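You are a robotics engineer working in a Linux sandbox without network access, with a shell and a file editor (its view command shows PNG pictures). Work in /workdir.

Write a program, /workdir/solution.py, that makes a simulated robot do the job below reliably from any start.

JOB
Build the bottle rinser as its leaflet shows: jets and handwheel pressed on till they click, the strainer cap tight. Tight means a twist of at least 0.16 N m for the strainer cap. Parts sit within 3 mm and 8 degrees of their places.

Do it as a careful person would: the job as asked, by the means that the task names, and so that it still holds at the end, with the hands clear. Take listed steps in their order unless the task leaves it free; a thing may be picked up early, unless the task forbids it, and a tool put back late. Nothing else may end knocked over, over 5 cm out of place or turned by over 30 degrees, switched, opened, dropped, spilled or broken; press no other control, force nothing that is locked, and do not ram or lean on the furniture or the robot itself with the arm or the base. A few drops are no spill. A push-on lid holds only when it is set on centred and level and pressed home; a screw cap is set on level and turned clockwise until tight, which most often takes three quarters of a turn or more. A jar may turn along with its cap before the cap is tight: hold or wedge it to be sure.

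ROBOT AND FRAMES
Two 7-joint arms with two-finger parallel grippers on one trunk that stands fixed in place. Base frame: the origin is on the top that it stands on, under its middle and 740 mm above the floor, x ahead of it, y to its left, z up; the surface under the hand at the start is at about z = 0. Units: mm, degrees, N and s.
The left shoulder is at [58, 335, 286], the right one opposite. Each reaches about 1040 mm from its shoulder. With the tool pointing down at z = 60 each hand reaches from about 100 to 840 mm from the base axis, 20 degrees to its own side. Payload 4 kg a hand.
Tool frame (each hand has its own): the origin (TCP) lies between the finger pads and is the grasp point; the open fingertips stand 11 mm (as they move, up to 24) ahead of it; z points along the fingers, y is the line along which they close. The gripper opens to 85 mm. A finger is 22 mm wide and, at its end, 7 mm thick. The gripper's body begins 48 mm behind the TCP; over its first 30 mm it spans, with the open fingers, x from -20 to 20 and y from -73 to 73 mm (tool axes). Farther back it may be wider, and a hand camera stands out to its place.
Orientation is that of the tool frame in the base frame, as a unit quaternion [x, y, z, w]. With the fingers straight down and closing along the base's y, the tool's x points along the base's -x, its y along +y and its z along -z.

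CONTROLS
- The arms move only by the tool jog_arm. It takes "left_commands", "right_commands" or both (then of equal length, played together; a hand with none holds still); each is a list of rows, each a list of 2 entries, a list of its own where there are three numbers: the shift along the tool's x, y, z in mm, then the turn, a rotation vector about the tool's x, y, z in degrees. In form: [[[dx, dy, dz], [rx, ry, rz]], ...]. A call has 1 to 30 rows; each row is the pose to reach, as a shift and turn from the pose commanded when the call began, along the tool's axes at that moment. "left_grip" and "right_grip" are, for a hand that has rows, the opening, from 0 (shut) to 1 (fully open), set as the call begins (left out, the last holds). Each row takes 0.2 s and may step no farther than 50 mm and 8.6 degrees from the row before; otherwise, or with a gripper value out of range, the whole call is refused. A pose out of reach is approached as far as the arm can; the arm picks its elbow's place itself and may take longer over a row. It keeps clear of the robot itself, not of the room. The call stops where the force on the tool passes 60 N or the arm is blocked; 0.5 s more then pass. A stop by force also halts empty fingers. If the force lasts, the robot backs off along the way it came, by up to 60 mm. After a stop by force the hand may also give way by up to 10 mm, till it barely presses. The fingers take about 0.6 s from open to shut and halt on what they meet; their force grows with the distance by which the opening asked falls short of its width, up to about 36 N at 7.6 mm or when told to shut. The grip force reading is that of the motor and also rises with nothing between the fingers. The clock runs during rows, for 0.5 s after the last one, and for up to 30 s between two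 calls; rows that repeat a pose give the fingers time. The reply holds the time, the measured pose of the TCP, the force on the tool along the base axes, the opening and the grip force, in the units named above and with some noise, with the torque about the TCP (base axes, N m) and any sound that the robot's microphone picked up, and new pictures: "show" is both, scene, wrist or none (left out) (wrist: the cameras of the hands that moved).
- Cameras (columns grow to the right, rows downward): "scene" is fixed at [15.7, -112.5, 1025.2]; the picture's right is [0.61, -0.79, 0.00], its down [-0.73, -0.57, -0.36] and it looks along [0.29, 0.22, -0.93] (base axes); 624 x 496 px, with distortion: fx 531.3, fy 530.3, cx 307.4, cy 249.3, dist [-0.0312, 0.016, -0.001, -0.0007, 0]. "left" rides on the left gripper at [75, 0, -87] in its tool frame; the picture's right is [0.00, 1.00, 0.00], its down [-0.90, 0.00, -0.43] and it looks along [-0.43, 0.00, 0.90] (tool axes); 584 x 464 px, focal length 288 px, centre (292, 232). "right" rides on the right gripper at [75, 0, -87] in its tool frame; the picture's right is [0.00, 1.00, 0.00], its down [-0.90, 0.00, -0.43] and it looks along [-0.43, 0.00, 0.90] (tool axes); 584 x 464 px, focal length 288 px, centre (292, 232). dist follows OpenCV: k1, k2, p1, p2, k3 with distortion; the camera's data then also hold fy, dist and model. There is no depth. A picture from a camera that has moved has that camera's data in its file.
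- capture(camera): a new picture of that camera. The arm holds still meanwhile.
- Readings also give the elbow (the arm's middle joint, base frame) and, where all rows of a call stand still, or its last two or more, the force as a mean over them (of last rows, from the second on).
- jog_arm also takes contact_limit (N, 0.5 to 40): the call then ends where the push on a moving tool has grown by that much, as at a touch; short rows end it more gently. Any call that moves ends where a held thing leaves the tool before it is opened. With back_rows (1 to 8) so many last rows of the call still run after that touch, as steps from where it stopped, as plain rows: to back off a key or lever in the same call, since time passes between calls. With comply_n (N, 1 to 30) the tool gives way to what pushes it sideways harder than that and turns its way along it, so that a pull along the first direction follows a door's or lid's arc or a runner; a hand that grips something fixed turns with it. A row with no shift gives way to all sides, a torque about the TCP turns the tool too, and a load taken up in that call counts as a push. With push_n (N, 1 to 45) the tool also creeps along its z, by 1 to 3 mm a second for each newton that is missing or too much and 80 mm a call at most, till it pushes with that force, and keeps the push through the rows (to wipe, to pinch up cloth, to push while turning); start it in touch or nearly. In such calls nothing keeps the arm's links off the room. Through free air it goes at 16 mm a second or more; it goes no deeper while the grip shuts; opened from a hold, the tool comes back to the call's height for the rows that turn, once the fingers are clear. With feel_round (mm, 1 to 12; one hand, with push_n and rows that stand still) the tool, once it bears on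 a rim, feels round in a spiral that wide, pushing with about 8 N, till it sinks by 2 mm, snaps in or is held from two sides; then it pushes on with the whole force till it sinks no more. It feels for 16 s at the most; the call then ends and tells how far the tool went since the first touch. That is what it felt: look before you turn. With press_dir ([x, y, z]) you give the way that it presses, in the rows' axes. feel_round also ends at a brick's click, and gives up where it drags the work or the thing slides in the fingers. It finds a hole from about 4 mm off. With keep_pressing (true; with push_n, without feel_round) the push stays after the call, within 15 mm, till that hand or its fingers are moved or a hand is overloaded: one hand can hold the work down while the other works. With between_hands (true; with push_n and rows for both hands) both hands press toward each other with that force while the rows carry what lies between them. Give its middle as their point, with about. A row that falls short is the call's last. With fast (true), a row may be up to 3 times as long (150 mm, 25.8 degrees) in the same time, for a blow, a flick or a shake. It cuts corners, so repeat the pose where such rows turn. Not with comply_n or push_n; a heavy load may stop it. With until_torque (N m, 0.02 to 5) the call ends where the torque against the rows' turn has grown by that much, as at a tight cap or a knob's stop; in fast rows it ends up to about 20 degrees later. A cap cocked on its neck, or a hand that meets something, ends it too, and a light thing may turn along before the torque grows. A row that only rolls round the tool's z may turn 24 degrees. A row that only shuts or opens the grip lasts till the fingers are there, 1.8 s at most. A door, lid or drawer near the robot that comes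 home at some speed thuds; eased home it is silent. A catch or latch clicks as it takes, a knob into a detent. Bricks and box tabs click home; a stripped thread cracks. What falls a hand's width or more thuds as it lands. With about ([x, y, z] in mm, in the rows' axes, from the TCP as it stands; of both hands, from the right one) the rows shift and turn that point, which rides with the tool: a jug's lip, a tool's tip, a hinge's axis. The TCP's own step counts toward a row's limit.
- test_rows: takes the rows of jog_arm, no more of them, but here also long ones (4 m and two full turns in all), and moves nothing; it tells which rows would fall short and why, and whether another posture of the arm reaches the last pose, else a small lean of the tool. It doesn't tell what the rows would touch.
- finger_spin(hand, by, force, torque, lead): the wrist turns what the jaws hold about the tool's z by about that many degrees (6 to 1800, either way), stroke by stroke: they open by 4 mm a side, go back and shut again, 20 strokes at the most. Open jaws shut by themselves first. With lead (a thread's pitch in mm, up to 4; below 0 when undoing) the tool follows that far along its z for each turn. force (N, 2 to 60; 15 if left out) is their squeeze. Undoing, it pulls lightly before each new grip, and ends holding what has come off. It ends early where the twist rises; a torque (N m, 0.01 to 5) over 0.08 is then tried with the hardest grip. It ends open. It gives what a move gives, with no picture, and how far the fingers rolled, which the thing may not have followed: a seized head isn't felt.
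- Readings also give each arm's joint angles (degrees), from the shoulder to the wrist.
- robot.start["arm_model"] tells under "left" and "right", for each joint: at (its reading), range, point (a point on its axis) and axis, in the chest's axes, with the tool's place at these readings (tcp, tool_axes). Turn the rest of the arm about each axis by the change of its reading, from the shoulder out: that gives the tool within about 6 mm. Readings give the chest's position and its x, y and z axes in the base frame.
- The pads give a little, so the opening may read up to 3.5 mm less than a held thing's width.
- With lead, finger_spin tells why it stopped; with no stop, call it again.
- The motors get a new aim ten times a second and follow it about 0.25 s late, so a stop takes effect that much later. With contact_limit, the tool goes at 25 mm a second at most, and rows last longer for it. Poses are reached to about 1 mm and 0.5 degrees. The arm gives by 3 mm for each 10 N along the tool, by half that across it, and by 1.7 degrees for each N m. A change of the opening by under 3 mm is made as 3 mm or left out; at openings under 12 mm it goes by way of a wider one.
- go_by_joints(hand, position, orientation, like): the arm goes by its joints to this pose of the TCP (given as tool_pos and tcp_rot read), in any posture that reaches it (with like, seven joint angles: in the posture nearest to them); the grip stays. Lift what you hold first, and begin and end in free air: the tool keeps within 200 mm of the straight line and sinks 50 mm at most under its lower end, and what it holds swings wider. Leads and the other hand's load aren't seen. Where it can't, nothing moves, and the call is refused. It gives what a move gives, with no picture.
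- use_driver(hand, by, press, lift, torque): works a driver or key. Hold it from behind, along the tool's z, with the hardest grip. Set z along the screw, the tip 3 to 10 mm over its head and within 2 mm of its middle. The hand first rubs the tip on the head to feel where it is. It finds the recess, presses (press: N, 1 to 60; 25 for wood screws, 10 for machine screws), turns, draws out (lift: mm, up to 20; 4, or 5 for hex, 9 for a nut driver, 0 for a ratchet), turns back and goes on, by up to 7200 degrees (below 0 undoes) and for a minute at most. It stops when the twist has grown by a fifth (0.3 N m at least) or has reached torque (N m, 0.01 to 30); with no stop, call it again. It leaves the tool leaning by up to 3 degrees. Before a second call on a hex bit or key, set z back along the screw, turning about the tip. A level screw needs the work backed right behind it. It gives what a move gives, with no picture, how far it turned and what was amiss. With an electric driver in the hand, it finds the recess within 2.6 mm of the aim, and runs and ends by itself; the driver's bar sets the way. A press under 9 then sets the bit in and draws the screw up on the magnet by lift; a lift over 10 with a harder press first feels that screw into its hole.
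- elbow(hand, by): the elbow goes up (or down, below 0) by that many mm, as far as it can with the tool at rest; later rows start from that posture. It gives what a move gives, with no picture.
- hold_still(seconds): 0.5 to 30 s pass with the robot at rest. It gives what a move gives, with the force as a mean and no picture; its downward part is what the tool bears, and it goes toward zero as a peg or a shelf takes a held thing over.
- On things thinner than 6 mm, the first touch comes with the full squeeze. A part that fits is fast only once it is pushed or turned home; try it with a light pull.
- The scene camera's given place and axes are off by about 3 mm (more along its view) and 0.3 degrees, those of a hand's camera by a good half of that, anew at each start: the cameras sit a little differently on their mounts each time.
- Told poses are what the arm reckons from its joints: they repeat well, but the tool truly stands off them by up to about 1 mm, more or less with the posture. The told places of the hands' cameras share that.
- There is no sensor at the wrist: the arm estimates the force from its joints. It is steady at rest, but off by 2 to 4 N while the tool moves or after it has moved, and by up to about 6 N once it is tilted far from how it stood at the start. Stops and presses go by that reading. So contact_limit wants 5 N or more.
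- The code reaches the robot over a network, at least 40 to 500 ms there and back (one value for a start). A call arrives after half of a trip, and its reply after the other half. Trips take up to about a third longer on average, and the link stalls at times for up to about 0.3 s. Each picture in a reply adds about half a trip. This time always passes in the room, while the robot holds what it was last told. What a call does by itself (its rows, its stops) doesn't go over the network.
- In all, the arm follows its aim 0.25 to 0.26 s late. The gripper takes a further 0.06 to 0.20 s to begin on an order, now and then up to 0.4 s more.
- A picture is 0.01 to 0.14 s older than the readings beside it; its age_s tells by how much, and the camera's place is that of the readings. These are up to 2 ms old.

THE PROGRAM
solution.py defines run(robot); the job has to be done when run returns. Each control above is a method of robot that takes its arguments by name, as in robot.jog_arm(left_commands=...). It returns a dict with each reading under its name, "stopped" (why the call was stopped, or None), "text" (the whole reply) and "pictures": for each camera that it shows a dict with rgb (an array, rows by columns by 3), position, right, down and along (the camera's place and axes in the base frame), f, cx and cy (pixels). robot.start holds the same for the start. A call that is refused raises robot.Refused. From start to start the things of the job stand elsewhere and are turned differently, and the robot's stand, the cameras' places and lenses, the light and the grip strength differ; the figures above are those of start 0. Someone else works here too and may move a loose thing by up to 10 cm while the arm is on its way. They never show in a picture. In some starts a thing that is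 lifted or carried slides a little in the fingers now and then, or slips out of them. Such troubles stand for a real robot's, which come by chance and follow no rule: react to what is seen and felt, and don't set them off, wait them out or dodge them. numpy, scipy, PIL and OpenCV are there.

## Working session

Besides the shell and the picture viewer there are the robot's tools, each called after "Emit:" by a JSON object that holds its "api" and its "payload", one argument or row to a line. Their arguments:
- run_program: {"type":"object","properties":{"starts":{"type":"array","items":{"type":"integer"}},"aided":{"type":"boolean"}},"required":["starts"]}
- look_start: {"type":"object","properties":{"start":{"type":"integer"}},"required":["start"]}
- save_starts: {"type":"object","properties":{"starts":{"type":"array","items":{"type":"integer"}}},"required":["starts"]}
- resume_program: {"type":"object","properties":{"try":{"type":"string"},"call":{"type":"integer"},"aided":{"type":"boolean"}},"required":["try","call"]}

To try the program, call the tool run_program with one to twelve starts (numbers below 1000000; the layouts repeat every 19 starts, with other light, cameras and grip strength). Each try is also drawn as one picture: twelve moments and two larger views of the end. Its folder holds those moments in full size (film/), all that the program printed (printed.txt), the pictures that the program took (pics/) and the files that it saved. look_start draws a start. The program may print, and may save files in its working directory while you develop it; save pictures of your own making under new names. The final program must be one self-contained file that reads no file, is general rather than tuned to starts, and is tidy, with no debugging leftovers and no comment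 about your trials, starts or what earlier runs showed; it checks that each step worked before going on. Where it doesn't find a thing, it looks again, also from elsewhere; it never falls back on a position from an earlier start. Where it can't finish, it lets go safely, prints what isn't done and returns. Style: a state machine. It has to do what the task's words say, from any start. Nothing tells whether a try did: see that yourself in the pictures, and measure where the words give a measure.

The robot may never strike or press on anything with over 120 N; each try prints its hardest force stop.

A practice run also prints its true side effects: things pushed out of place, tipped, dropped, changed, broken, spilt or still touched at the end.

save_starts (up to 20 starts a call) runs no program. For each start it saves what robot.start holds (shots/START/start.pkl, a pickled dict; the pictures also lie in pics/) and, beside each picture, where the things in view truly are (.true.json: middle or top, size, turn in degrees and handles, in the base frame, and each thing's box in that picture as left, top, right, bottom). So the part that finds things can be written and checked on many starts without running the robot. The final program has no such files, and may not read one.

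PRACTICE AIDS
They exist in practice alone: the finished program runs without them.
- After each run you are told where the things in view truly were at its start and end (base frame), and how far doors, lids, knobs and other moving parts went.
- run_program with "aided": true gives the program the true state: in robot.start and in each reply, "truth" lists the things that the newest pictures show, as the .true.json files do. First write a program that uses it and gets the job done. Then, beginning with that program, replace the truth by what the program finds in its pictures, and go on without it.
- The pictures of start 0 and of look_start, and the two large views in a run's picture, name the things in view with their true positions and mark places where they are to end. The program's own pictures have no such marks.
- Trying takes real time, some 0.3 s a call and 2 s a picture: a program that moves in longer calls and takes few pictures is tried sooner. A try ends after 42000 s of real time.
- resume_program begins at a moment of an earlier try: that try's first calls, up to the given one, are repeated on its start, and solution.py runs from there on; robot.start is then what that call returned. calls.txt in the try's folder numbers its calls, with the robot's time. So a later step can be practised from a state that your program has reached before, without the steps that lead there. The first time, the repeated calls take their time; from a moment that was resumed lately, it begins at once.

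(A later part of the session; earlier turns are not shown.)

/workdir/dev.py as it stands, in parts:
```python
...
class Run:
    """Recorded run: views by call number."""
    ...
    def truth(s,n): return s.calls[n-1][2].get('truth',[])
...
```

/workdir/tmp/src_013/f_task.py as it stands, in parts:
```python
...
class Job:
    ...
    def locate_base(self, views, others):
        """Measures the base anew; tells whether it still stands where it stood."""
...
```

```bash
cd /workdir && cat > tmp/x.py <<'E'
from dev import *
for run,a,b in (('013_start4',630,690),('013_start4',755,800),('013_start7',484,510)):
    R=Run(run); last=None
    for n in R.files:
        if a<=n<=b:
            s=sorted((t['name'][:4],*[int(c) for c in t['centre']],t['tilt']) for t in R.truth(n) if t['name'] in('neck cone','spray jet') and -60<t['centre'][1]<130 and t['centre'][0]<440 and (t['name']=='spray jet' or t['centre'][2]!=61 or t['tilt']>2))
            if s!=last: print(run[4:],n,s)
            last=s
E
python3 - < tmp/x.py; W=140 ./lg 013_start4 672 684; W=140 ./lg 013_start7 484 508
```

```text
start4 634 [('neck', 401, 25, 52, 0), ('spra', 366, 73, 85, 3)]
start4 649 [('neck', 401, 25, 52, 0), ('spra', 367, 72, 80, 0)]
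start4 668 [('neck', 401, 25, 52, 0), ('spra', 281, 71, 125, 2), ('spra', 367, 72, 80, 0)]
start4 670 [('neck', 401, 25, 52, 0), ('spra', 282, 71, 100, 1), ('spra', 367, 72, 80, 0)]
start4 674 [('neck', 401, 25, 52, 0), ('spra', 282, 71, 87, 1), ('spra', 367, 72, 80, 0)]
start4 676 [('neck', 401, 25, 52, 0), ('spra', 281, 73, 84, 3), ('spra', 367, 72, 80, 0)]
start4 683 [('neck', 401, 26, 52, 0), ('spra', 282, 71, 80, 0), ('spra', 367, 72, 80, 0)]
start4 755 [('neck', 401, 26, 52, 0), ('spra', 282, 71, 80, 0), ('spra', 367, 72, 80, 0), ('spra', 369, -16, 127, 3)]
start4 757 [('neck', 401, 26, 52, 0), ('spra', 282, 71, 80, 0), ('spra', 367, 72, 80, 0), ('spra', 369, -16, 102, 0)]
start4 761 [('neck', 401, 26, 52, 0), ('spra', 281, 70, 80, 0), ('spra', 367, 72, 80, 0), ('spra', 368, -10, 86, 6)]
start4 769 [('neck', 401, 26, 52, 0), ('spra', 281, 71, 80, 0), ('spra', 367, -11, 86, 6), ('spra', 367, 72, 80, 0)]
start4 797 [('neck', 349, -40, 62, 71), ('neck', 401, 26, 52, 0), ('spra', 281, 71, 80, 0), ('spra', 367, 72, 80, 0)]
start7 486 []
start7 491 [('spra', 320, 120, 129, 0)]
start7 493 [('spra', 319, 120, 105, 0)]
start7 497 [('spra', 320, 126, 90, 9)]
start7 499 [('neck', 320, 34, 60, 0), ('neck', 320, 121, 60, 2), ('spra', 320, 127, 90, 8)]
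start7 501 [('neck', 320, 34, 60, 2), ('neck', 320, 121, 59, 3), ('spra', 320, 126, 89, 10)]
start7 506 [('neck', 328, 92, 60, 60), ('spra', 339, 58, 52, 101)]
672 jog r {cl7} [291.9, 54.0, 115.6] F [1.6, 0.0, 2.9] w 13.6 ['row 7: touch
672 ENGAGE right jet [-43. 70.8]
673 jog r {'push_n': 15, 'feel_round': 4} [291.8, 54.8, 111.3] F [-0.3, -0.3, 7.6] w 13.6 ['went: [-0.3, 0.7, -3.9]']
674 held [-52.8 -0. 40.5] pitch 69.2 d [ 0.5 -0.1 -2.1] 1.5 score 0.71 err [-0.1 -0.6 0.2] tilt 1/1 0.0s
675 jog r {'push_n': 30} [290.6, 57.0, 107.9] F [-0.2, 1.4, 29.2] w 13.6 
676 held [-53. -0.2 37. ] pitch 71.7 d [-0.2 -0.2 -3.5] 2.5 score 0.70 err [-0.1 -1. 1.3] tilt 2/3 0.0s
677 jog r {cl15} [292.1, 55.3, 107.0] F [-0.2, 2.8, 28.2] w 13.6 
678 jog r {'push_n': 38} [291.9, 54.5, 102.9] F [0.9, 0.1, 37.6] w 13.6 ['heard: snap']
678 LEAVE right jet [-43. 70.8]
679 jog r {grip0.27} [292.2, 53.4, 89.4] F [-2.9, 0.6, 11.2] w 22.4 
680 jog r [296.0, 51.9, 149.6] F [0.6, 0.4, 0.8] w 22.4 
680 EXAMINE right jet [-43. 70.8]
484 jog r {cl20} [331.3, -295.1, 52.1] F [1.0, -1.3, -1.4] w 13.7 
485 jog r [331.7, -295.6, 84.8] F [1.5, -1.6, -0.6] w 13.7 
486 held [-53.5 0.2 42.2] pitch 69.4 d [0.1 0.2 0.4] 0.8 score 0.74 err [1.4 0.3 0.2] tilt 95/95 0.0s
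486 CARRY right jet [43. 70.8]
488 REFUSED go_by_joints it found no way there; nothing moved
490 INSERT right jet [43. 70.8]
491 held [-53.9 0.3 41.1] pitch 69.9 d [-0.4 0.1 -1.1] 0.5 score 0.62 err [-0.3 -0.5 -0.7] tilt 1/0 0.0s
491 base True [277.8 49.1 39. ] yaw 0.58 score 0.62
492 jog r {cl10} [320.5, 99.4, 129.5] F [4.4, -1.1, -1.5] w 13.7 
493 held [-56.4 0.8 33.7] pitch 76.4 d [-2.5 0.6 -7.4] 6.5 score 0.69 err [ 0.5 -3.6 -0.6] tilt 7/0 0.2s
494 jog r {cl10} [321.2, 100.4, 119.1] F [4.8, -1.6, -1.3] w 13.7 
495 jog r {cl7} [321.6, 100.1, 113.3] F [4.4, -0.3, -1.2] w 13.7 ['row 7: touch
495 ENGAGE right jet [43. 70.8]
496 jog r {'push_n': 15, 'feel_round': 4} [323.5, 102.2, 109.5] F [3.0, -0.8, 6.8] w 12.9 ['went: [2.0, 2.2, -3.6]']
497 held [-54.6 0.8 33.5] pitch 76.5 d [ 1.8 0. -0.2] 0.1 score 0.61 err [ 1.1 -3.7 -0.8] tilt 1/9 0.0s
498 jog r {'push_n': 30} [323.2, 103.0, 108.6] F [4.0, -4.5, 29.3] w 12.9 
499 held [-54. 0.8 30.7] pitch 78.0 d [ 0.6 -0. -2.8] 1.5 score 0.62 err [ 0.8 -4.9 -0.5] tilt 0/8 0.0s
500 jog r {'push_n': 38} [323.8, 102.5, 105.2] F [3.8, -8.2, 36.9] w 12.9 
501 held [-51.9 1. 30.8] pitch 77.4 d [2.1 0.1 0.1] 0.7 score 0.64 err [ 1.2 -4.8 -1.2] tilt 0/10 0.0s
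501 LEAVE right jet [43. 70.8]
502 jog r {grip0.27} [323.7, 101.8, 106.4] F [4.9, -1.3, -0.3] w 22.6 
503 jog r [326.3, 101.7, 138.0] F [5.5, -0.9, -1.4] w 22.6 
503 EXAMINE right jet [43. 70.8]
508 base True [278. 49.8 37.7] yaw 0.10 score 0.55
508 seated [ 1. -1.7 3.9] tilt 0.4 score 0.00 err [-17.4 61.1 33.6] tilt 0/101 0.1s
508 CHOOSE right jet [43. 70.8]
508 SEARCH right jet [43. 70.8]
```

```bash
cd /workdir
n=$(grep -m1 "no free way" runs/013_start7/log.txt | awk '{print $1}'); B=1 W=150 ./lg 013_start7 $((n-14)) $((n+50)) | head -50; grep -h "60 N\|passed" runs/013_start*/log.txt | cut -c1-200 | head; grep -n "Trouble\|TROUBLE" runs/013_start{18,5,3,4,6}/log.txt | awk '$2<420' | cut -c1-110 | head -20
```

```text
57 PICK right strainer [ 44.9 -87.7]
57 part [ 148.5 -126.7 11.1] 0.55 err [0.5 0.3 3.1] tilt 84/90 setbacks 0 | grasp ('7.6', True, 35.6, 'lean 64', '[ 2.7 0. 44.6]') 7.2s
68 held [-8. -0.4 51.9] pitch -20.1 d [-9.5 -0.4 7.4] 0.0 score 0.60 err [ 3.8 2.2 -9.7] tilt 84/90 0.1s
68 !! TROUBLE no free way to the pose
70 held [-7.7 -0.5 51.9] pitch -21.0 d [ 0.3 -0.2 0. ] 0.9 score 0.64 err [ 3.9 2.4 -9.4] tilt 85/90 0.0s
72 REFUSED go_by_joints it found no way there; nothing moved
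72 !! TROUBLE no free way to the pose
74 held [-7.5 -0.5 51.9] pitch -21.5 d [0.2 0. 0. ] 0.5 score 0.72 err [ 3.2 2.6 -9.7] tilt 86/90 0.0s
76 REFUSED go_by_joints it found no way there; nothing moved
77 REFUSED go_by_joints it found no way there; nothing moved
78 REFUSED go_by_joints it found no way there; nothing moved
79 REFUSED go_by_joints it found no way there; nothing moved
80 REFUSED go_by_joints it found no way there; nothing moved
80 !! TROUBLE no free way to the pose
82 held [-7.4 -0.6 51.9] pitch -22.0 d [ 0.1 -0.1 -0.1] 0.5 score 0.69 err [ 3.7 9.4 -4.4] tilt 63/65 0.0s
82 SET_DOWN right strainer [ 44.9 -87.7]
83 REFUSED go_by_joints it found no way there; nothing moved
84 REFUSED go_by_joints it found no way there; nothing moved
85 REFUSED go_by_joints it found no way there; nothing moved
86 REFUSED go_by_joints it found no way there; nothing moved
87 REFUSED go_by_joints it found no way there; nothing moved
87 !! TROUBLE no free way to the pose
89 held [-7.2 -0.6 51.9] pitch -22.4 d [ 0.2 -0. -0. ] 0.4 score 0.73 err [ 3.7 8.8 -4.6] tilt 63/65 0.0s
89 SET_DOWN right strainer [ 44.9 -87.7]
90 REFUSED go_by_joints it found no way there; nothing moved
91 REFUSED go_by_joints it found no way there; nothing moved
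92 REFUSED go_by_joints it found no way there; nothing moved
93 REFUSED go_by_joints it found no way there; nothing moved
94 REFUSED go_by_joints it found no way there; nothing moved
94 !! TROUBLE no free way to the pose
96 held [-7.2 -0.6 51.9] pitch -22.4 d [ 0. -0. 0.] 0.0 score 0.73 err [ 3.2 9.4 -5.4] tilt 63/65 0.0s
96 SET_DOWN right strainer [ 44.9 -87.7]
97 REFUSED go_by_joints it found no way there; nothing moved
98 REFUSED go_by_joints it found no way there; nothing moved
99 REFUSED go_by_joints it found no way there; nothing moved
100 REFUSED go_by_joints it found no way there; nothing moved
101 REFUSED go_by_joints it found no way there; nothing moved
101 !! TROUBLE no free way to the pose
103 held [-7.2 -0.6 51.9] pitch -22.2 d [-0. 0. 0.] 0.2 score 0.70 err [ 3.4 9. -5.8] tilt 63/65 0.0s
103 SET_DOWN right strainer [ 44.9 -87.7]
104 REFUSED go_by_joints it found no way there; nothing moved
107 held [-7.4 -0.7 52. ] pitch -21.7 d [-0.2 -0.2 0.1] 0.5 score 0.81 err [-8.5 -1.4 -4.5] tilt 0/3 0.0s
 349  761.5       jog l {'push_n': 32} [285.3, 70.6, 70.1] F [1.2, 0.7, -5.1] w 17.5 ['stopped in row 7 (left hand): the force on the tool passed its limit at 60 N (the readings are from after the ']
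```

```bash
cd /workdir && ls && cat src/f_task.py
```

```text
__pycache__
dev.py
devwrap.py
jl
lg
lib0.py
mk
pics
runs
shots
solution.py
src
start0
tmp
tools.py


# ---------------------------------------------------------------- moving

class Arm:
    """One arm with its gripper and its camera."""

    STILL = [[0.0, 0.0, 0.0], [0.0, 0.0, 0.0]]

    def __init__(self, robot, name):
        self.robot, self.name, self.side = robot, name, SIDE[name]
        self.chain = Chain(robot.start["arm_model"][name], np.array(robot.start["chest position"], float))
        self.rest = np.array([330.0, 430.0 * self.side, 300.0])
        self.mount, self.calibrated = np.zeros(6), False
        self.camera_poses, self.bias = [], np.zeros(3)
        # Postures to which no way was found.
        self.shunned = []
        # Whether a click has been heard, and where the hand was when it felt something leave it.
        self.clicked, self.slipped = False, None
        self.read(robot.start)

    def read(self, reply):
        self.pos = reply[f"{self.name}_tool_pos"] + self.bias
        self.rot = Rotation.from_quat(reply[f"{self.name}_tcp_rot"]).as_matrix()
        self.q = np.array(reply[f"{self.name}_joint angles"], float)
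        self.width, self.squeeze = reply[f"{self.name}_gripper_width"], reply[f"{self.name}_grip_force"]
        self.clicked |= re.search(r"heard:.*(snap|click)", reply.get("text", "")) is not None
        if self.emptied(reply):
            self.slipped = self.pos
        return reply

    @staticmethod
    def emptied(reply):
        return "left the tool" in (reply.get("stopped") or "")

    def gripping(self):
        return self.squeeze > 0.6 and self.width > 5

    def column(self):
        return np.linspace((*self.chain.shoulder[:2], 40, 55), (*self.chain.shoulder[:2], 340, 55), 7)

    def look(self, other):
        """Takes a picture. The tool's pose is then reckoned from the camera's, so that the two agree exactly."""
        picture = self.robot.capture(camera=self.name)["pictures"][self.name]
        axes = np.stack([picture[key] for key in ("right", "down", "along")], 1)
        told = self.pos - self.bias
        self.camera_poses.append(self.rot.T @ np.column_stack([axes, picture["position"] - told]))
        camera = np.mean(self.camera_poses, 0)
        rot = Rotation.from_matrix(axes @ camera[:, :3].T).as_matrix()
        self.pos = picture["position"] - rot @ camera[:, 3]
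        self.bias = self.pos - told
        body = np.concatenate([BOOM, self.column(), other.column(), other.chain.balls(other.q)[0]])
        return View(picture, self.mount, self.pos, rot, self.width, body)

    def jog(self, rows, **options):
        return self.read(self.robot.jog_arm(**{f"{self.name}_commands": rows}, **options))

    def glide(self, pos, rot=None, stride=12.0, **options):
        """Goes straight to a pose, by at most stride a row; tells whether nothing was in the way."""
        rot = self.rot if rot is None else rot
        for _ in range(3):
            shift, twist = (pos - self.pos) @ self.rot, np.degrees(Rotation.from_matrix(self.rot.T @ rot).as_rotvec())
            count = min(30, int(max(np.linalg.norm(shift) / stride, np.linalg.norm(twist) / 4)) + 1)
            shares = np.arange(1, count + 1) / count
            reply = self.jog([[(share * shift).tolist(), (share * twist).tolist()] for share in shares], **options)
            if not self.emptied(reply):
                break
        return not reply["stopped"]

    def tug(self, shift, limit):
        """Lifts what is held a little, and tells whether it came; if it resists, the hand goes back."""
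        start = self.pos
        came = self.glide(start + shift, stride=3.0, contact_limit=limit)
        if not came:
            self.glide(start, stride=3.0)
        return came

    def swing(self, pos, rot, q):
        self.bias = np.zeros(3)
        reply = self.read(self.robot.go_by_joints(hand=self.name, position=pos.tolist(), like=q.tolist(),
                                                  orientation=Rotation.from_matrix(rot).as_quat().tolist()))
        if reply["stopped"]:
            raise Trouble(reply["stopped"])

    def grip(self, opening):
        if self.emptied(self.jog([self.STILL], **{f"{self.name}_grip": float(np.clip(opening / 85.0, 0, 1))})):
            self.jog([self.STILL] * 4)

    def push(self, force, **options):
        """Presses straight down."""
        self.jog([self.STILL] * 8, push_n=force, press_dir=(-UP @ self.rot).tolist(), **options)

    def screw(self):
        """Turns a cap clockwise; tells whether it came tight."""
        reply = self.read(self.robot.finger_spin(hand=self.name, by=900, force=15, torque=0.26, lead=2.5))
        return "rose to the torque asked for" in reply["text"]


# ---------------------------------------------------------------- the job

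LEAFLET = ([("strainer", HOUSING_PLACE), ("cap", HOUSING_PLACE), ("handwheel", STEM_PLACE)]
           + [(kind, place) for kind in ("seal", "cone", "jet") for place in BOSS_PLACES])
CLICKING = ("handwheel", "jet")
REVERSIBLE = ("seal", "strainer")
STATIONS = ((390, 470), (230, 370), (390, 260), (200, 170), (390, 60), (220, 0))
# How a part on its seat is worked home: the height on it to which the fingertips go, their opening on the way there
# and at work, and the forces with which they press in turn.
Finish = namedtuple("Finish", "height opened width forces")
FINISHES = {"strainer": Finish(34.0, 0.0, 0.0, (8,)),
            "cap": Finish(11.0, 47.0, 34.6, ()),
            "handwheel": Finish(22.0, 0.0, 0.0, (30, 38, 45)),
            "seal": Finish(9.0, 23.0, 23.0, (32, 40, 45)),
            "cone": Finish(28.0, 41.0, 41.0, (8,)),
            "jet": Finish(39.0, 40.0, 13.6, (30, 38, 45))}

State = enum.Enum("State", "SURVEY CHOOSE SEARCH INSPECT PICK CARRY INSERT ENGAGE LEAVE SET_DOWN EXAMINE SECURE "
                           "RECOVER FINISH DONE")


class Step:
    """One part to be fitted at one place of the base."""

    def __init__(self, kind, place):
        self.kind, self.place, self.spec = kind, place[:2], SPECS[kind]
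        self.tries = self.presses = self.searches = 0
        self.fastened = self.done = False

    def seat(self, base, level):
        return Thing(self.kind, base.at((*self.place, level)), np.eye(3))

    def miss(self, base, part):
        """How far a part's foot is off this seat's axis, and its level over the plate."""
        local = (part.pos - base.pos) @ base.rot
        return np.linalg.norm(local[:2] - self.place), local[2]


class Job:
    """The state machine. Each state's method does its work and returns the next state."""

    def __init__(self, robot):
        self.robot = robot
        self.arms = {name: Arm(robot, name) for name in HANDS}
        self.arm = self.arms["left"]
        self.bench = Bench([arm.chain.shoulder for arm in self.arms.values()])
        self.steps = [Step(kind, place) for kind, place in LEAFLET]
        self.step = self.part = self.held = self.lost = self.base = None
        self.surveys = self.troubles = self.snags = 0
        self.outdated = True

    def run(self):
        state = State.SURVEY
        while state is not State.DONE:
            try:
                state = getattr(self, state.name.lower())()
            except (Trouble, self.robot.Refused) as trouble:
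                print(f"{state.name.lower()}: {trouble}")
                self.troubles += 1
                state = State.DONE if state is State.FINISH else State.RECOVER if self.troubles < 60 else State.FINISH
        missing = [step.kind for step in self.steps if not step.done]
        print("not fitted: " + ", ".join(missing) if missing else "the rinser is built")

    # ------------------------------------------------------------ shared moves

    @property
    def other(self):
        return self.arms["left" if self.arm.name == "right" else "right"]

    def planner(self, without=None, firm=None):
        return Planner(self.arm, self.other, self.bench.terrain(without), self.bench.unseen, firm)

    def body(self):
        """Points (tool frame) on the hand and on what it holds."""
        width = int(self.arm.width)
        load = [self.held.at(self.held.shape.skin[::9])] if self.held else []
        return np.concatenate([*gripper(width, width), *load])

    def look(self):
        return self.arm.look(self.other)

    def travel(self, pos, rot, q):
        planner, banned = self.planner(), []
        while q is not None and len(banned) < 5:
            route = planner.route(self.body(), q, banned)
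            if route is None:
                break
            places, _, axes = self.arm.chain.forward(route)
            places[-1, 7], axes[-1] = pos, rot
            for leg in range(1, len(route)):
                try:
                    self.arm.swing(places[leg, 7], axes[leg], route[leg])
                except self.robot.Refused:
                    banned.append(route[leg - 1:leg + 1])
                    break
            else:
                return
        self.arm.shunned += [] if q is None else [q]
        raise Trouble("no free way to the pose")

    def hover(self, pos, rot, q, least, way=UP):
        """Travels to where the hand stands clear over a pose."""
        planner = self.planner()
        above = pos + way * planner.lift(self.body(), pos, rot, least, way)
        self.travel(above, rot, planner.shifted(q, above, rot))

    def rise(self, least=20.0):
        """Draws the hand up, clear of everything; tells whether nothing stopped it."""
        arm = self.arm
        way = UP if self.held else way_in(arm.rot)
        return arm.glide(arm.pos + way * self.planner().lift(self.body(), arm.pos, arm.rot, least, way), stride=8.0)

    def park(self):
        arm = self.arm
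        if np.linalg.norm(arm.pos - arm.rest) > 10:
            rot = tool_axes(90.0 * arm.side)
            self.travel(arm.rest, rot, self.planner().posture(arm.rest, rot)[0])

    def use(self, name):
        """Takes one arm into use, with the other out of its way."""
        self.arm = self.arms[name]
        self.arm = self.other
        self.park()
        self.arm = self.other

    def glances(self, aims, depth, hint=None):
        """Pictures of points (each with its offset from the picture's middle), as far as they can be had."""
        views = []
        for point, side in aims:
            pose = self.planner().vantage(point, depth, side, self.arm.rot if hint is None else hint)
            if pose:
                self.travel(pose.pos, pose.rot, pose.q)
                views.append(self.look())
        return views

    def close_look(self, point):
        """Two near pictures of a point, from either side."""
        side = np.copysign(40.0, (point - self.arm.pos) @ self.arm.rot[:, 1])
        for depth in (95.0, 150.0):
            views = self.glances([(point, side), (point, -side)], depth)
            if len(views) == 2:
                return views
        raise Trouble("no place to look from")

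    def assembly(self):
        """The shape of the base as far as it is built."""
        return base_shape([(SHAPES[step.kind], np.append(step.place, step.spec.home)) for step in self.steps
                           if step.done and step.kind not in ("strainer", "jet")])

    def calibrate(self):
        """Corrects the place of the hand's camera by pictures of the base, and returns them."""
        arm, views = self.arm, []
        for yaw, pitch in ((0, 0), (90, 0), (150, -20), (30, -30), (-70, 0)):
            rot = tool_axes(yaw * arm.side, pitch)
            pos = self.base.pos - rot @ (30.0, 0.0, 120.0)
            pose = self.planner().choose(pos[None], rot[None], np.zeros(1), gripper(85, 85))
            if pose:
                self.travel(pose.pos, pose.rot, pose.q)
                views.append(self.look())
        self.base = fit(self.base, views, (20, 20, 3, 0.05, 0.05, 5), (6, 6, 4, 4, 3, 3, 2, 2, 2, 2), calibrate=True)
        arm.calibrated = True
        return views

    def locate_base(self, views, others):
        """Measures the base anew; tells whether it still stands where it stood."""
        base = Thing("base", self.base.pos, self.base.rot, self.assembly())
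        others = [*others, *(part for part in self.bench.fitted.values() if part.kind == "jet")]
        base = fit(base, views, (3, 3, 1.5, 0.15, 0.15, 1), (5, 4, 3, 2, 2, 1.5), others=others)
        base.score = np.mean([agreement(base, view, others)[0] for view in views])
        self.outdated = base.score < 0.2 or np.linalg.norm(base.pos - self.bench.base.pos) > 6
        if not self.outdated:
            self.base = base
        return not self.outdated

    def check_hold(self, give=0.0):
        """Measures how the held part sits in the fingers, and returns the picture."""
        arm, view = self.arm, self.look()
        held = held_pose(self.held, view, [self.bench.terrain()], give)
        if not arm.gripping() and not (held.kind == "seal" and held.score > 0.33):
            self.held, self.lost = None, arm.pos if arm.slipped is None else arm.slipped
            raise Trouble(f"the {held.kind} isn't in the fingers")
        self.held, arm.slipped = held, None
        return view

    def load(self):
        """The held part, in the base frame."""
        return self.held.moved(self.arm.pos, self.arm.rot)

    def bring(self, goal, **options):
        """Moves the held part straight to a goal, turning it as little as can be."""
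        rot = align(self.load().axis, goal.axis) @ self.arm.rot
        return self.arm.glide(goal.pos - rot @ self.held.pos, rot, **options)

    def straighten(self):
        """Sets the held part upright about its foot, since the hand yields as it presses."""
        self.check_hold(1.5)
        if 1.5 < angle(self.load().axis, UP) < 15:
            self.bring(Thing(self.held.kind, self.load().pos, np.eye(3)), contact_limit=15)

    def entered(self):
        """Whether the held part has got past its seat's rim."""
        spec = self.step.spec
        offset, level = self.step.miss(self.base, self.load())
        return offset < 6 and level < (spec.mouth + spec.entered) / 2 + 1

    def release(self):
        """Opens the fingers, and returns the part as it was left."""
        part, self.held = self.load(), None
        self.arm.grip(max(self.arm.width, SPECS[part.kind].width) + RELEASE)
        return part

    def resting_places(self, kind, axes):
        """Goals on free spots for a part with one of the axes, which are given with their costs."""
        skin = SHAPES[kind].skin - SHAPES[kind].middle
        return [(Thing.about(kind, spot + (lift - (skin @ frame(axis)[2]).min()) * UP, axis), cost + 0.4 * lift)
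                for spot in self.bench.free_spots(self.arm.pos, self.arm.side) for axis, cost in axes for lift in (0.5, 8)]

    def restaging(self, kind):
        """Goals from which a part can be taken anew: standing if it can stand, or else lying."""
        lying = [(unit(way - 0.085 * UP * (kind == "jet")), 5.0) for way in heading(np.arange(0.0, 360.0, 60.0))]
        return self.resting_places(kind, lying + [(UP, 0.0)] * (kind != "jet"))

    def wedged(self, part):
        """A seal that sits askew on a boss needs a grip that squashes it, and can't be put on so."""
        return part.kind == "seal" and self.bench.on_base(part) and part.centre[2] > PLATE_Z + 10

    def plan_grasp(self):
        part, step = self.part, self.step
        random = np.random.default_rng(part.setbacks)
        firm = Terrain(self.bench.fixed, self.bench.fitted.values()) if part.setbacks >= 4 else None
        planner = self.planner(part, firm)
        ends = [part, part.flipped()] if part.kind in REVERSIBLE and part.axis[2] < 0.7 else [part]

        def best(goals, direct):
            grasps = [planner.grasp(end, goals, direct, lambda: random.uniform(0, min(part.setbacks, 3))) for end in ends]
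            return min(filter(None, grasps), key=lambda grasp: grasp.cost, default=None)

        wanted = part.kind == step.kind and not self.wedged(part)
        direct = best([(step.seat(self.base, step.spec.entered), 0.0)], True) if wanted else None
        if direct and (direct.cost < 9 or part.setbacks):
            return direct
        restaged = best(self.restaging(part.kind), False)
        return restaged if not direct or restaged and restaged.cost + 4 < direct.cost else direct

    # ------------------------------------------------------------ states

    def survey(self):
        """Looks over the whole bench with both hands' cameras."""
        if self.surveys == 6:
            return State.FINISH
        shift = min(self.surveys, 1) * 55.0 * heading(137.5 * self.surveys)
        self.surveys += 1
        views = []
        for name in HANDS:
            self.use(name)
            side = self.arm.side
            self.arm.grip(85.0)
            views += self.glances([((x, side * y, 0.0) + shift, 0.0) for x, y in STATIONS], 215.0, tool_axes(90.0 * side))
        furniture = find_furniture(views, self.assembly())
        if not furniture:
            return State.SURVEY
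        self.bench.furnish(*furniture)
        self.base = self.bench.base
        for name in reversed(HANDS):
            if not self.arms[name].calibrated:
                self.use(name)
                views += self.calibrate()
        for view in views:
            view.refresh()
        self.bench.furnish(furniture[0], self.base, *furniture[2:])
        self.bench.fitted = {step: step.seat(self.base, step.spec.home) for step in self.bench.fitted}
        self.bench.update(views)
        self.lost, self.outdated = None, False
        return State.CHOOSE

    def choose(self):
        """Picks the next step of the leaflet, a part and the arm to move it. Strays on the base are moved first."""
        bench, waiting = self.bench, [step for step in self.steps if not step.done]
        if not waiting or waiting[0].tries >= 20:
            return State.FINISH
        if self.outdated:
            return State.SURVEY
        if self.lost is not None:
            return State.SEARCH
        if self.step in waiting and self.step in bench.fitted:
            return State.EXAMINE
        kind = waiting[0].kind
        strays = [part for part in bench.loose if bench.on_base(part)]
        parts = [part for part in strays if part.setbacks < 7] or [part for part in bench.loose if part.kind == kind]
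        if not parts:
            return State.SURVEY
        waiting[0].tries += 1
        self.part = min(parts, key=lambda part: (part.setbacks, part.score < SURE[part.kind], -part.centre[2]))
        swap = self.part.setbacks % 3 == 2 and abs(self.part.centre[1]) < 260
        self.use("left" if (self.part.centre[1] > 0) != swap else "right")

        def merit(step):
            free = all(step.miss(self.base, part)[0] > 30 for part in strays if part is not self.part)
            return free, np.linalg.norm(step.seat(self.base, 0).pos - self.arm.chain.shoulder)

        self.step = max((step for step in waiting if step.kind == kind), key=merit)
        return State.INSPECT

    def search(self):
        """Looks round the place where a part went missing."""
        point, self.lost = self.lost * (1, 1, 0), None
        self.bench.update(self.glances([(point + 70.0 * way, 0.0) for way in heading(np.arange(45.0, 360.0, 90.0))], 190.0))
        return State.CHOOSE

    def inspect(self):
        """Measures the chosen part and its neighbours from near."""
        part = self.part
        part.setbacks += 1
        views = self.close_look(part.centre)
        self.bench.refit_edges(views)
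        self.bench.update(views, part.centre)
        part.setbacks -= 1
        if part in self.bench.loose:
            return State.PICK
        if self.bench.lacking(part.kind):
            self.lost = part.centre
        return State.CHOOSE

    def pick(self):
        arm, part, spec = self.arm, self.part, SPECS[self.part.kind]
        grasp = self.plan_grasp()
        part.setbacks += 1
        if not grasp:
            raise Trouble(f"no grasp for the {part.kind}")
        arm.grip(grasp.opening)
        self.hover(grasp.pos, grasp.rot, grasp.q, 30.0, way_in(grasp.rot))
        view, others = self.look(), neighbours(part, self.bench.parts(part))
        again = fit(part, [view], (2, 2, 0.2, 1, 1, 1), others=others)
        score, share = agreement(again, view, others, hues=HUES)
        shift = again.centre - part.centre
        if share > 0.3 and (score < 0.8 * FOUND[part.kind] or np.linalg.norm(shift) > 3.5):
            raise Trouble(f"the {part.kind} isn't where it was")
        goal = grasp.pos + 0.7 * shift * (share > 0.3)
        if not arm.glide(goal + 8.0 * way_in(grasp.rot), grasp.rot, stride=5.0, contact_limit=10):
            raise Trouble("the fingers met something")
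        if not arm.glide(goal, grasp.rot, stride=2.0, contact_limit=8) and np.linalg.norm(arm.pos - goal) > 2.5:
            raise Trouble("the fingers met something")
        arm.grip(spec.shut - 5.0 * self.wedged(part))
        held = grasp.part.shifted(goal - grasp.pos).seen_from(arm.pos, arm.rot)
        self.held = Thing.about(part.kind, held.centre * (1, 0, 1), unit(held.axis * (1, 0, 1)))
        if not (arm.gripping() or part.kind == "seal") or arm.width > spec.width + 3.5:
            self.release()
            raise Trouble(f"the fingers didn't close on the {part.kind} alone")
        if not arm.tug(12.0 * (part.axis if part.axis[2] > 0.97 else UP), 9 if self.bench.on_base(part) else 20):
            self.release()
            raise Trouble(f"the {part.kind} didn't come along")
        self.bench.loose.remove(part)
        self.snags = 0
        self.rise()
        self.check_hold()
        return State.CARRY if grasp.direct else State.SET_DOWN

    def carry(self):
        """Takes the held part over its seat."""
        step = self.step
        place = self.planner().placing(self.held, [(step.seat(self.base, step.spec.entered), 0.0)])
        if not place:
            return State.SET_DOWN
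        self.hover(place.pos, place.rot, place.q, step.spec.mouth - step.spec.entered + 36.0)
        return State.INSERT

    def insert(self):
        """Lines the held part up with its seat and lowers it."""
        step, spec = self.step, self.step.spec
        view = self.check_hold()
        self.snags += 1
        if not self.locate_base([view], [self.load()]) or self.snags > 4:
            return State.SET_DOWN
        if angle(self.load().axis, UP) > 10:
            return State.CARRY
        clear = 35.0 if step.kind == "cap" else spec.mouth
        self.bring(step.seat(self.base, clear + 12.0), stride=5.0, contact_limit=10)
        self.check_hold()
        self.bring(step.seat(self.base, clear + 4.0), stride=3.0, contact_limit=10)
        self.arm.clicked = False
        ring = step.kind in ("seal", "cone")
        self.bring(step.seat(self.base, spec.entered - 1.0), stride=1.6, contact_limit=10 if ring else 7)
        return State.LEAVE if ring else State.ENGAGE

    def engage(self):
        """Feels for the seat if the part has met its rim, and presses in a part that clicks."""
        arm, clicking = self.arm, self.step.kind in CLICKING
        if not self.entered():
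            arm.push(15 if clicking else 9, feel_round=4)
            self.straighten()
        for force in (30, 38) * clicking:
            if self.entered() and not arm.clicked:
                arm.push(force)
                if not arm.clicked:
                    self.straighten()
        if arm.clicked or self.entered() or not arm.tug(9.0 * UP, 8):
            return State.LEAVE
        self.rise(28.0)
        return State.INSERT

    def leave(self):
        """Lets go of the part on its seat."""
        step = self.step
        step.fastened, step.presses = self.arm.clicked and step.kind in CLICKING, 0
        self.bench.fitted[step] = step.seat(self.base, max(step.miss(self.base, self.release())[1], step.spec.home))
        self.rise()
        return State.EXAMINE

    def set_down(self):
        """Puts the held part on a free spot, to be taken anew."""
        goals = self.restaging(self.held.kind) + self.resting_places(self.held.kind, [(self.load().axis, 12.0)])
        place = self.planner().placing(self.held, goals)
        if not place:
            raise Trouble("no place to put the part down")
        self.hover(place.pos, place.rot, place.q, 20.0)
        self.check_hold()
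        self.arm.glide(place.pos + 8.0 * UP, stride=5.0, contact_limit=8)
        self.arm.glide(place.pos - 4.0 * UP, stride=2.0, contact_limit=6)
        self.put_back(self.release())
        self.rise()
        return State.CHOOSE

    def put_back(self, part):
        part.score, part.setbacks = SURE[part.kind], self.part.setbacks
        self.bench.loose.append(part)

    def examine(self):
        """Sees how the part sits on its seat."""
        step, spec, bench = self.step, self.step.spec, self.bench
        left = bench.fitted[step]
        views = self.close_look(left.centre)
        if not self.locate_base(views, [left]):
            return State.SURVEY
        del bench.fitted[step]
        part = seated_pose(step.seat(self.base, spec.home), spec.mouth - spec.home, views, [bench.terrain()])
        if part.score < SEATED[step.kind]:
            self.lost = left.centre
            return State.CHOOSE
        offset, level = step.miss(self.base, part)
        fast = step.fastened or step.kind not in (*CLICKING, "cap") or step.presses >= 2
        home = offset < 4 and level < spec.home + (2.6 if step.presses else 1.8)
        spent = step.presses >= (4 if level < spec.mouth - 3 else 2)
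        if not home and (offset > 4 or angle(part.axis, UP) > 20 or spent) and not step.fastened:
            self.put_back(part)
            return State.CHOOSE
        bench.fitted[step] = part if step.kind == "jet" and not home else step.seat(self.base, max(level, spec.home))
        if not (home and fast) and step.presses < 4:
            return State.SECURE
        step.done, self.arm.shunned = True, []
        return State.CHOOSE

    def secure(self):
        """Screws the cap tight, or presses another part home."""
        arm, step, finish = self.arm, self.step, FINISHES[self.step.kind]
        part = self.bench.fitted[step]
        level = step.miss(self.base, part)[1]
        grasping = finish.opened > finish.width
        step.presses += 1
        tips = step.seat(self.base, level if grasping else step.spec.home).at((0, 0, finish.height))
        pose = self.planner(part).upright(tips, finish.width, finish.opened, part.axis)
        if not pose:
            raise Trouble(f"no way to get at the {step.kind}")
        arm.grip(finish.opened)
        self.hover(pose.pos, pose.rot, pose.q, 36.0)
        if not self.locate_base([self.look()], [part]):
            return State.SURVEY
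        goal = np.append(step.seat(self.base, 0.0).pos[:2], pose.pos[2])
        arm.glide(goal + (level - step.spec.home + 6.0) * UP, pose.rot, stride=5.0, contact_limit=10)
        arm.glide(goal, pose.rot, stride=2.0, contact_limit=7)
        if grasping and arm.pos[2] > goal[2] + 3:
            raise Trouble("the fingers met something")
        arm.clicked = False
        if step.kind == "cap":
            step.fastened = any(arm.screw() for _ in range(3))
        elif step.kind == "seal":
            arm.push(finish.forces[min(step.presses, 3) - 1])
        else:
            if grasping:
                arm.grip(0.0)
            for force in finish.forces:
                if not arm.clicked:
                    arm.push(force)
            step.fastened |= arm.clicked and step.kind in CLICKING
            if grasping:
                arm.grip(finish.opened)
        self.rise()
        return State.EXAMINE

    def recover(self):
        """Gets the hand clear after a trouble, and takes stock of what it holds."""
        if not self.held and self.arm.gripping():
            self.arm.grip(self.arm.width + RELEASE)
        self.rise()
        if not self.held:
            return State.CHOOSE
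        self.check_hold()
        self.snags += 1
        onward = self.snags < 3 and self.held.kind == self.step.kind and not self.outdated
        return State.CARRY if onward else State.SET_DOWN

    def finish(self):
        """Lets go of whatever is held, and takes both arms out of the way."""
        if self.held:
            self.arm.glide(self.arm.pos * (1, 1, 0), stride=4.0, contact_limit=6)
            self.release()
            self.rise()
        self.park()
        self.use(self.arm.name)
        return State.DONE


def run(robot):
    Job(robot).run()
```

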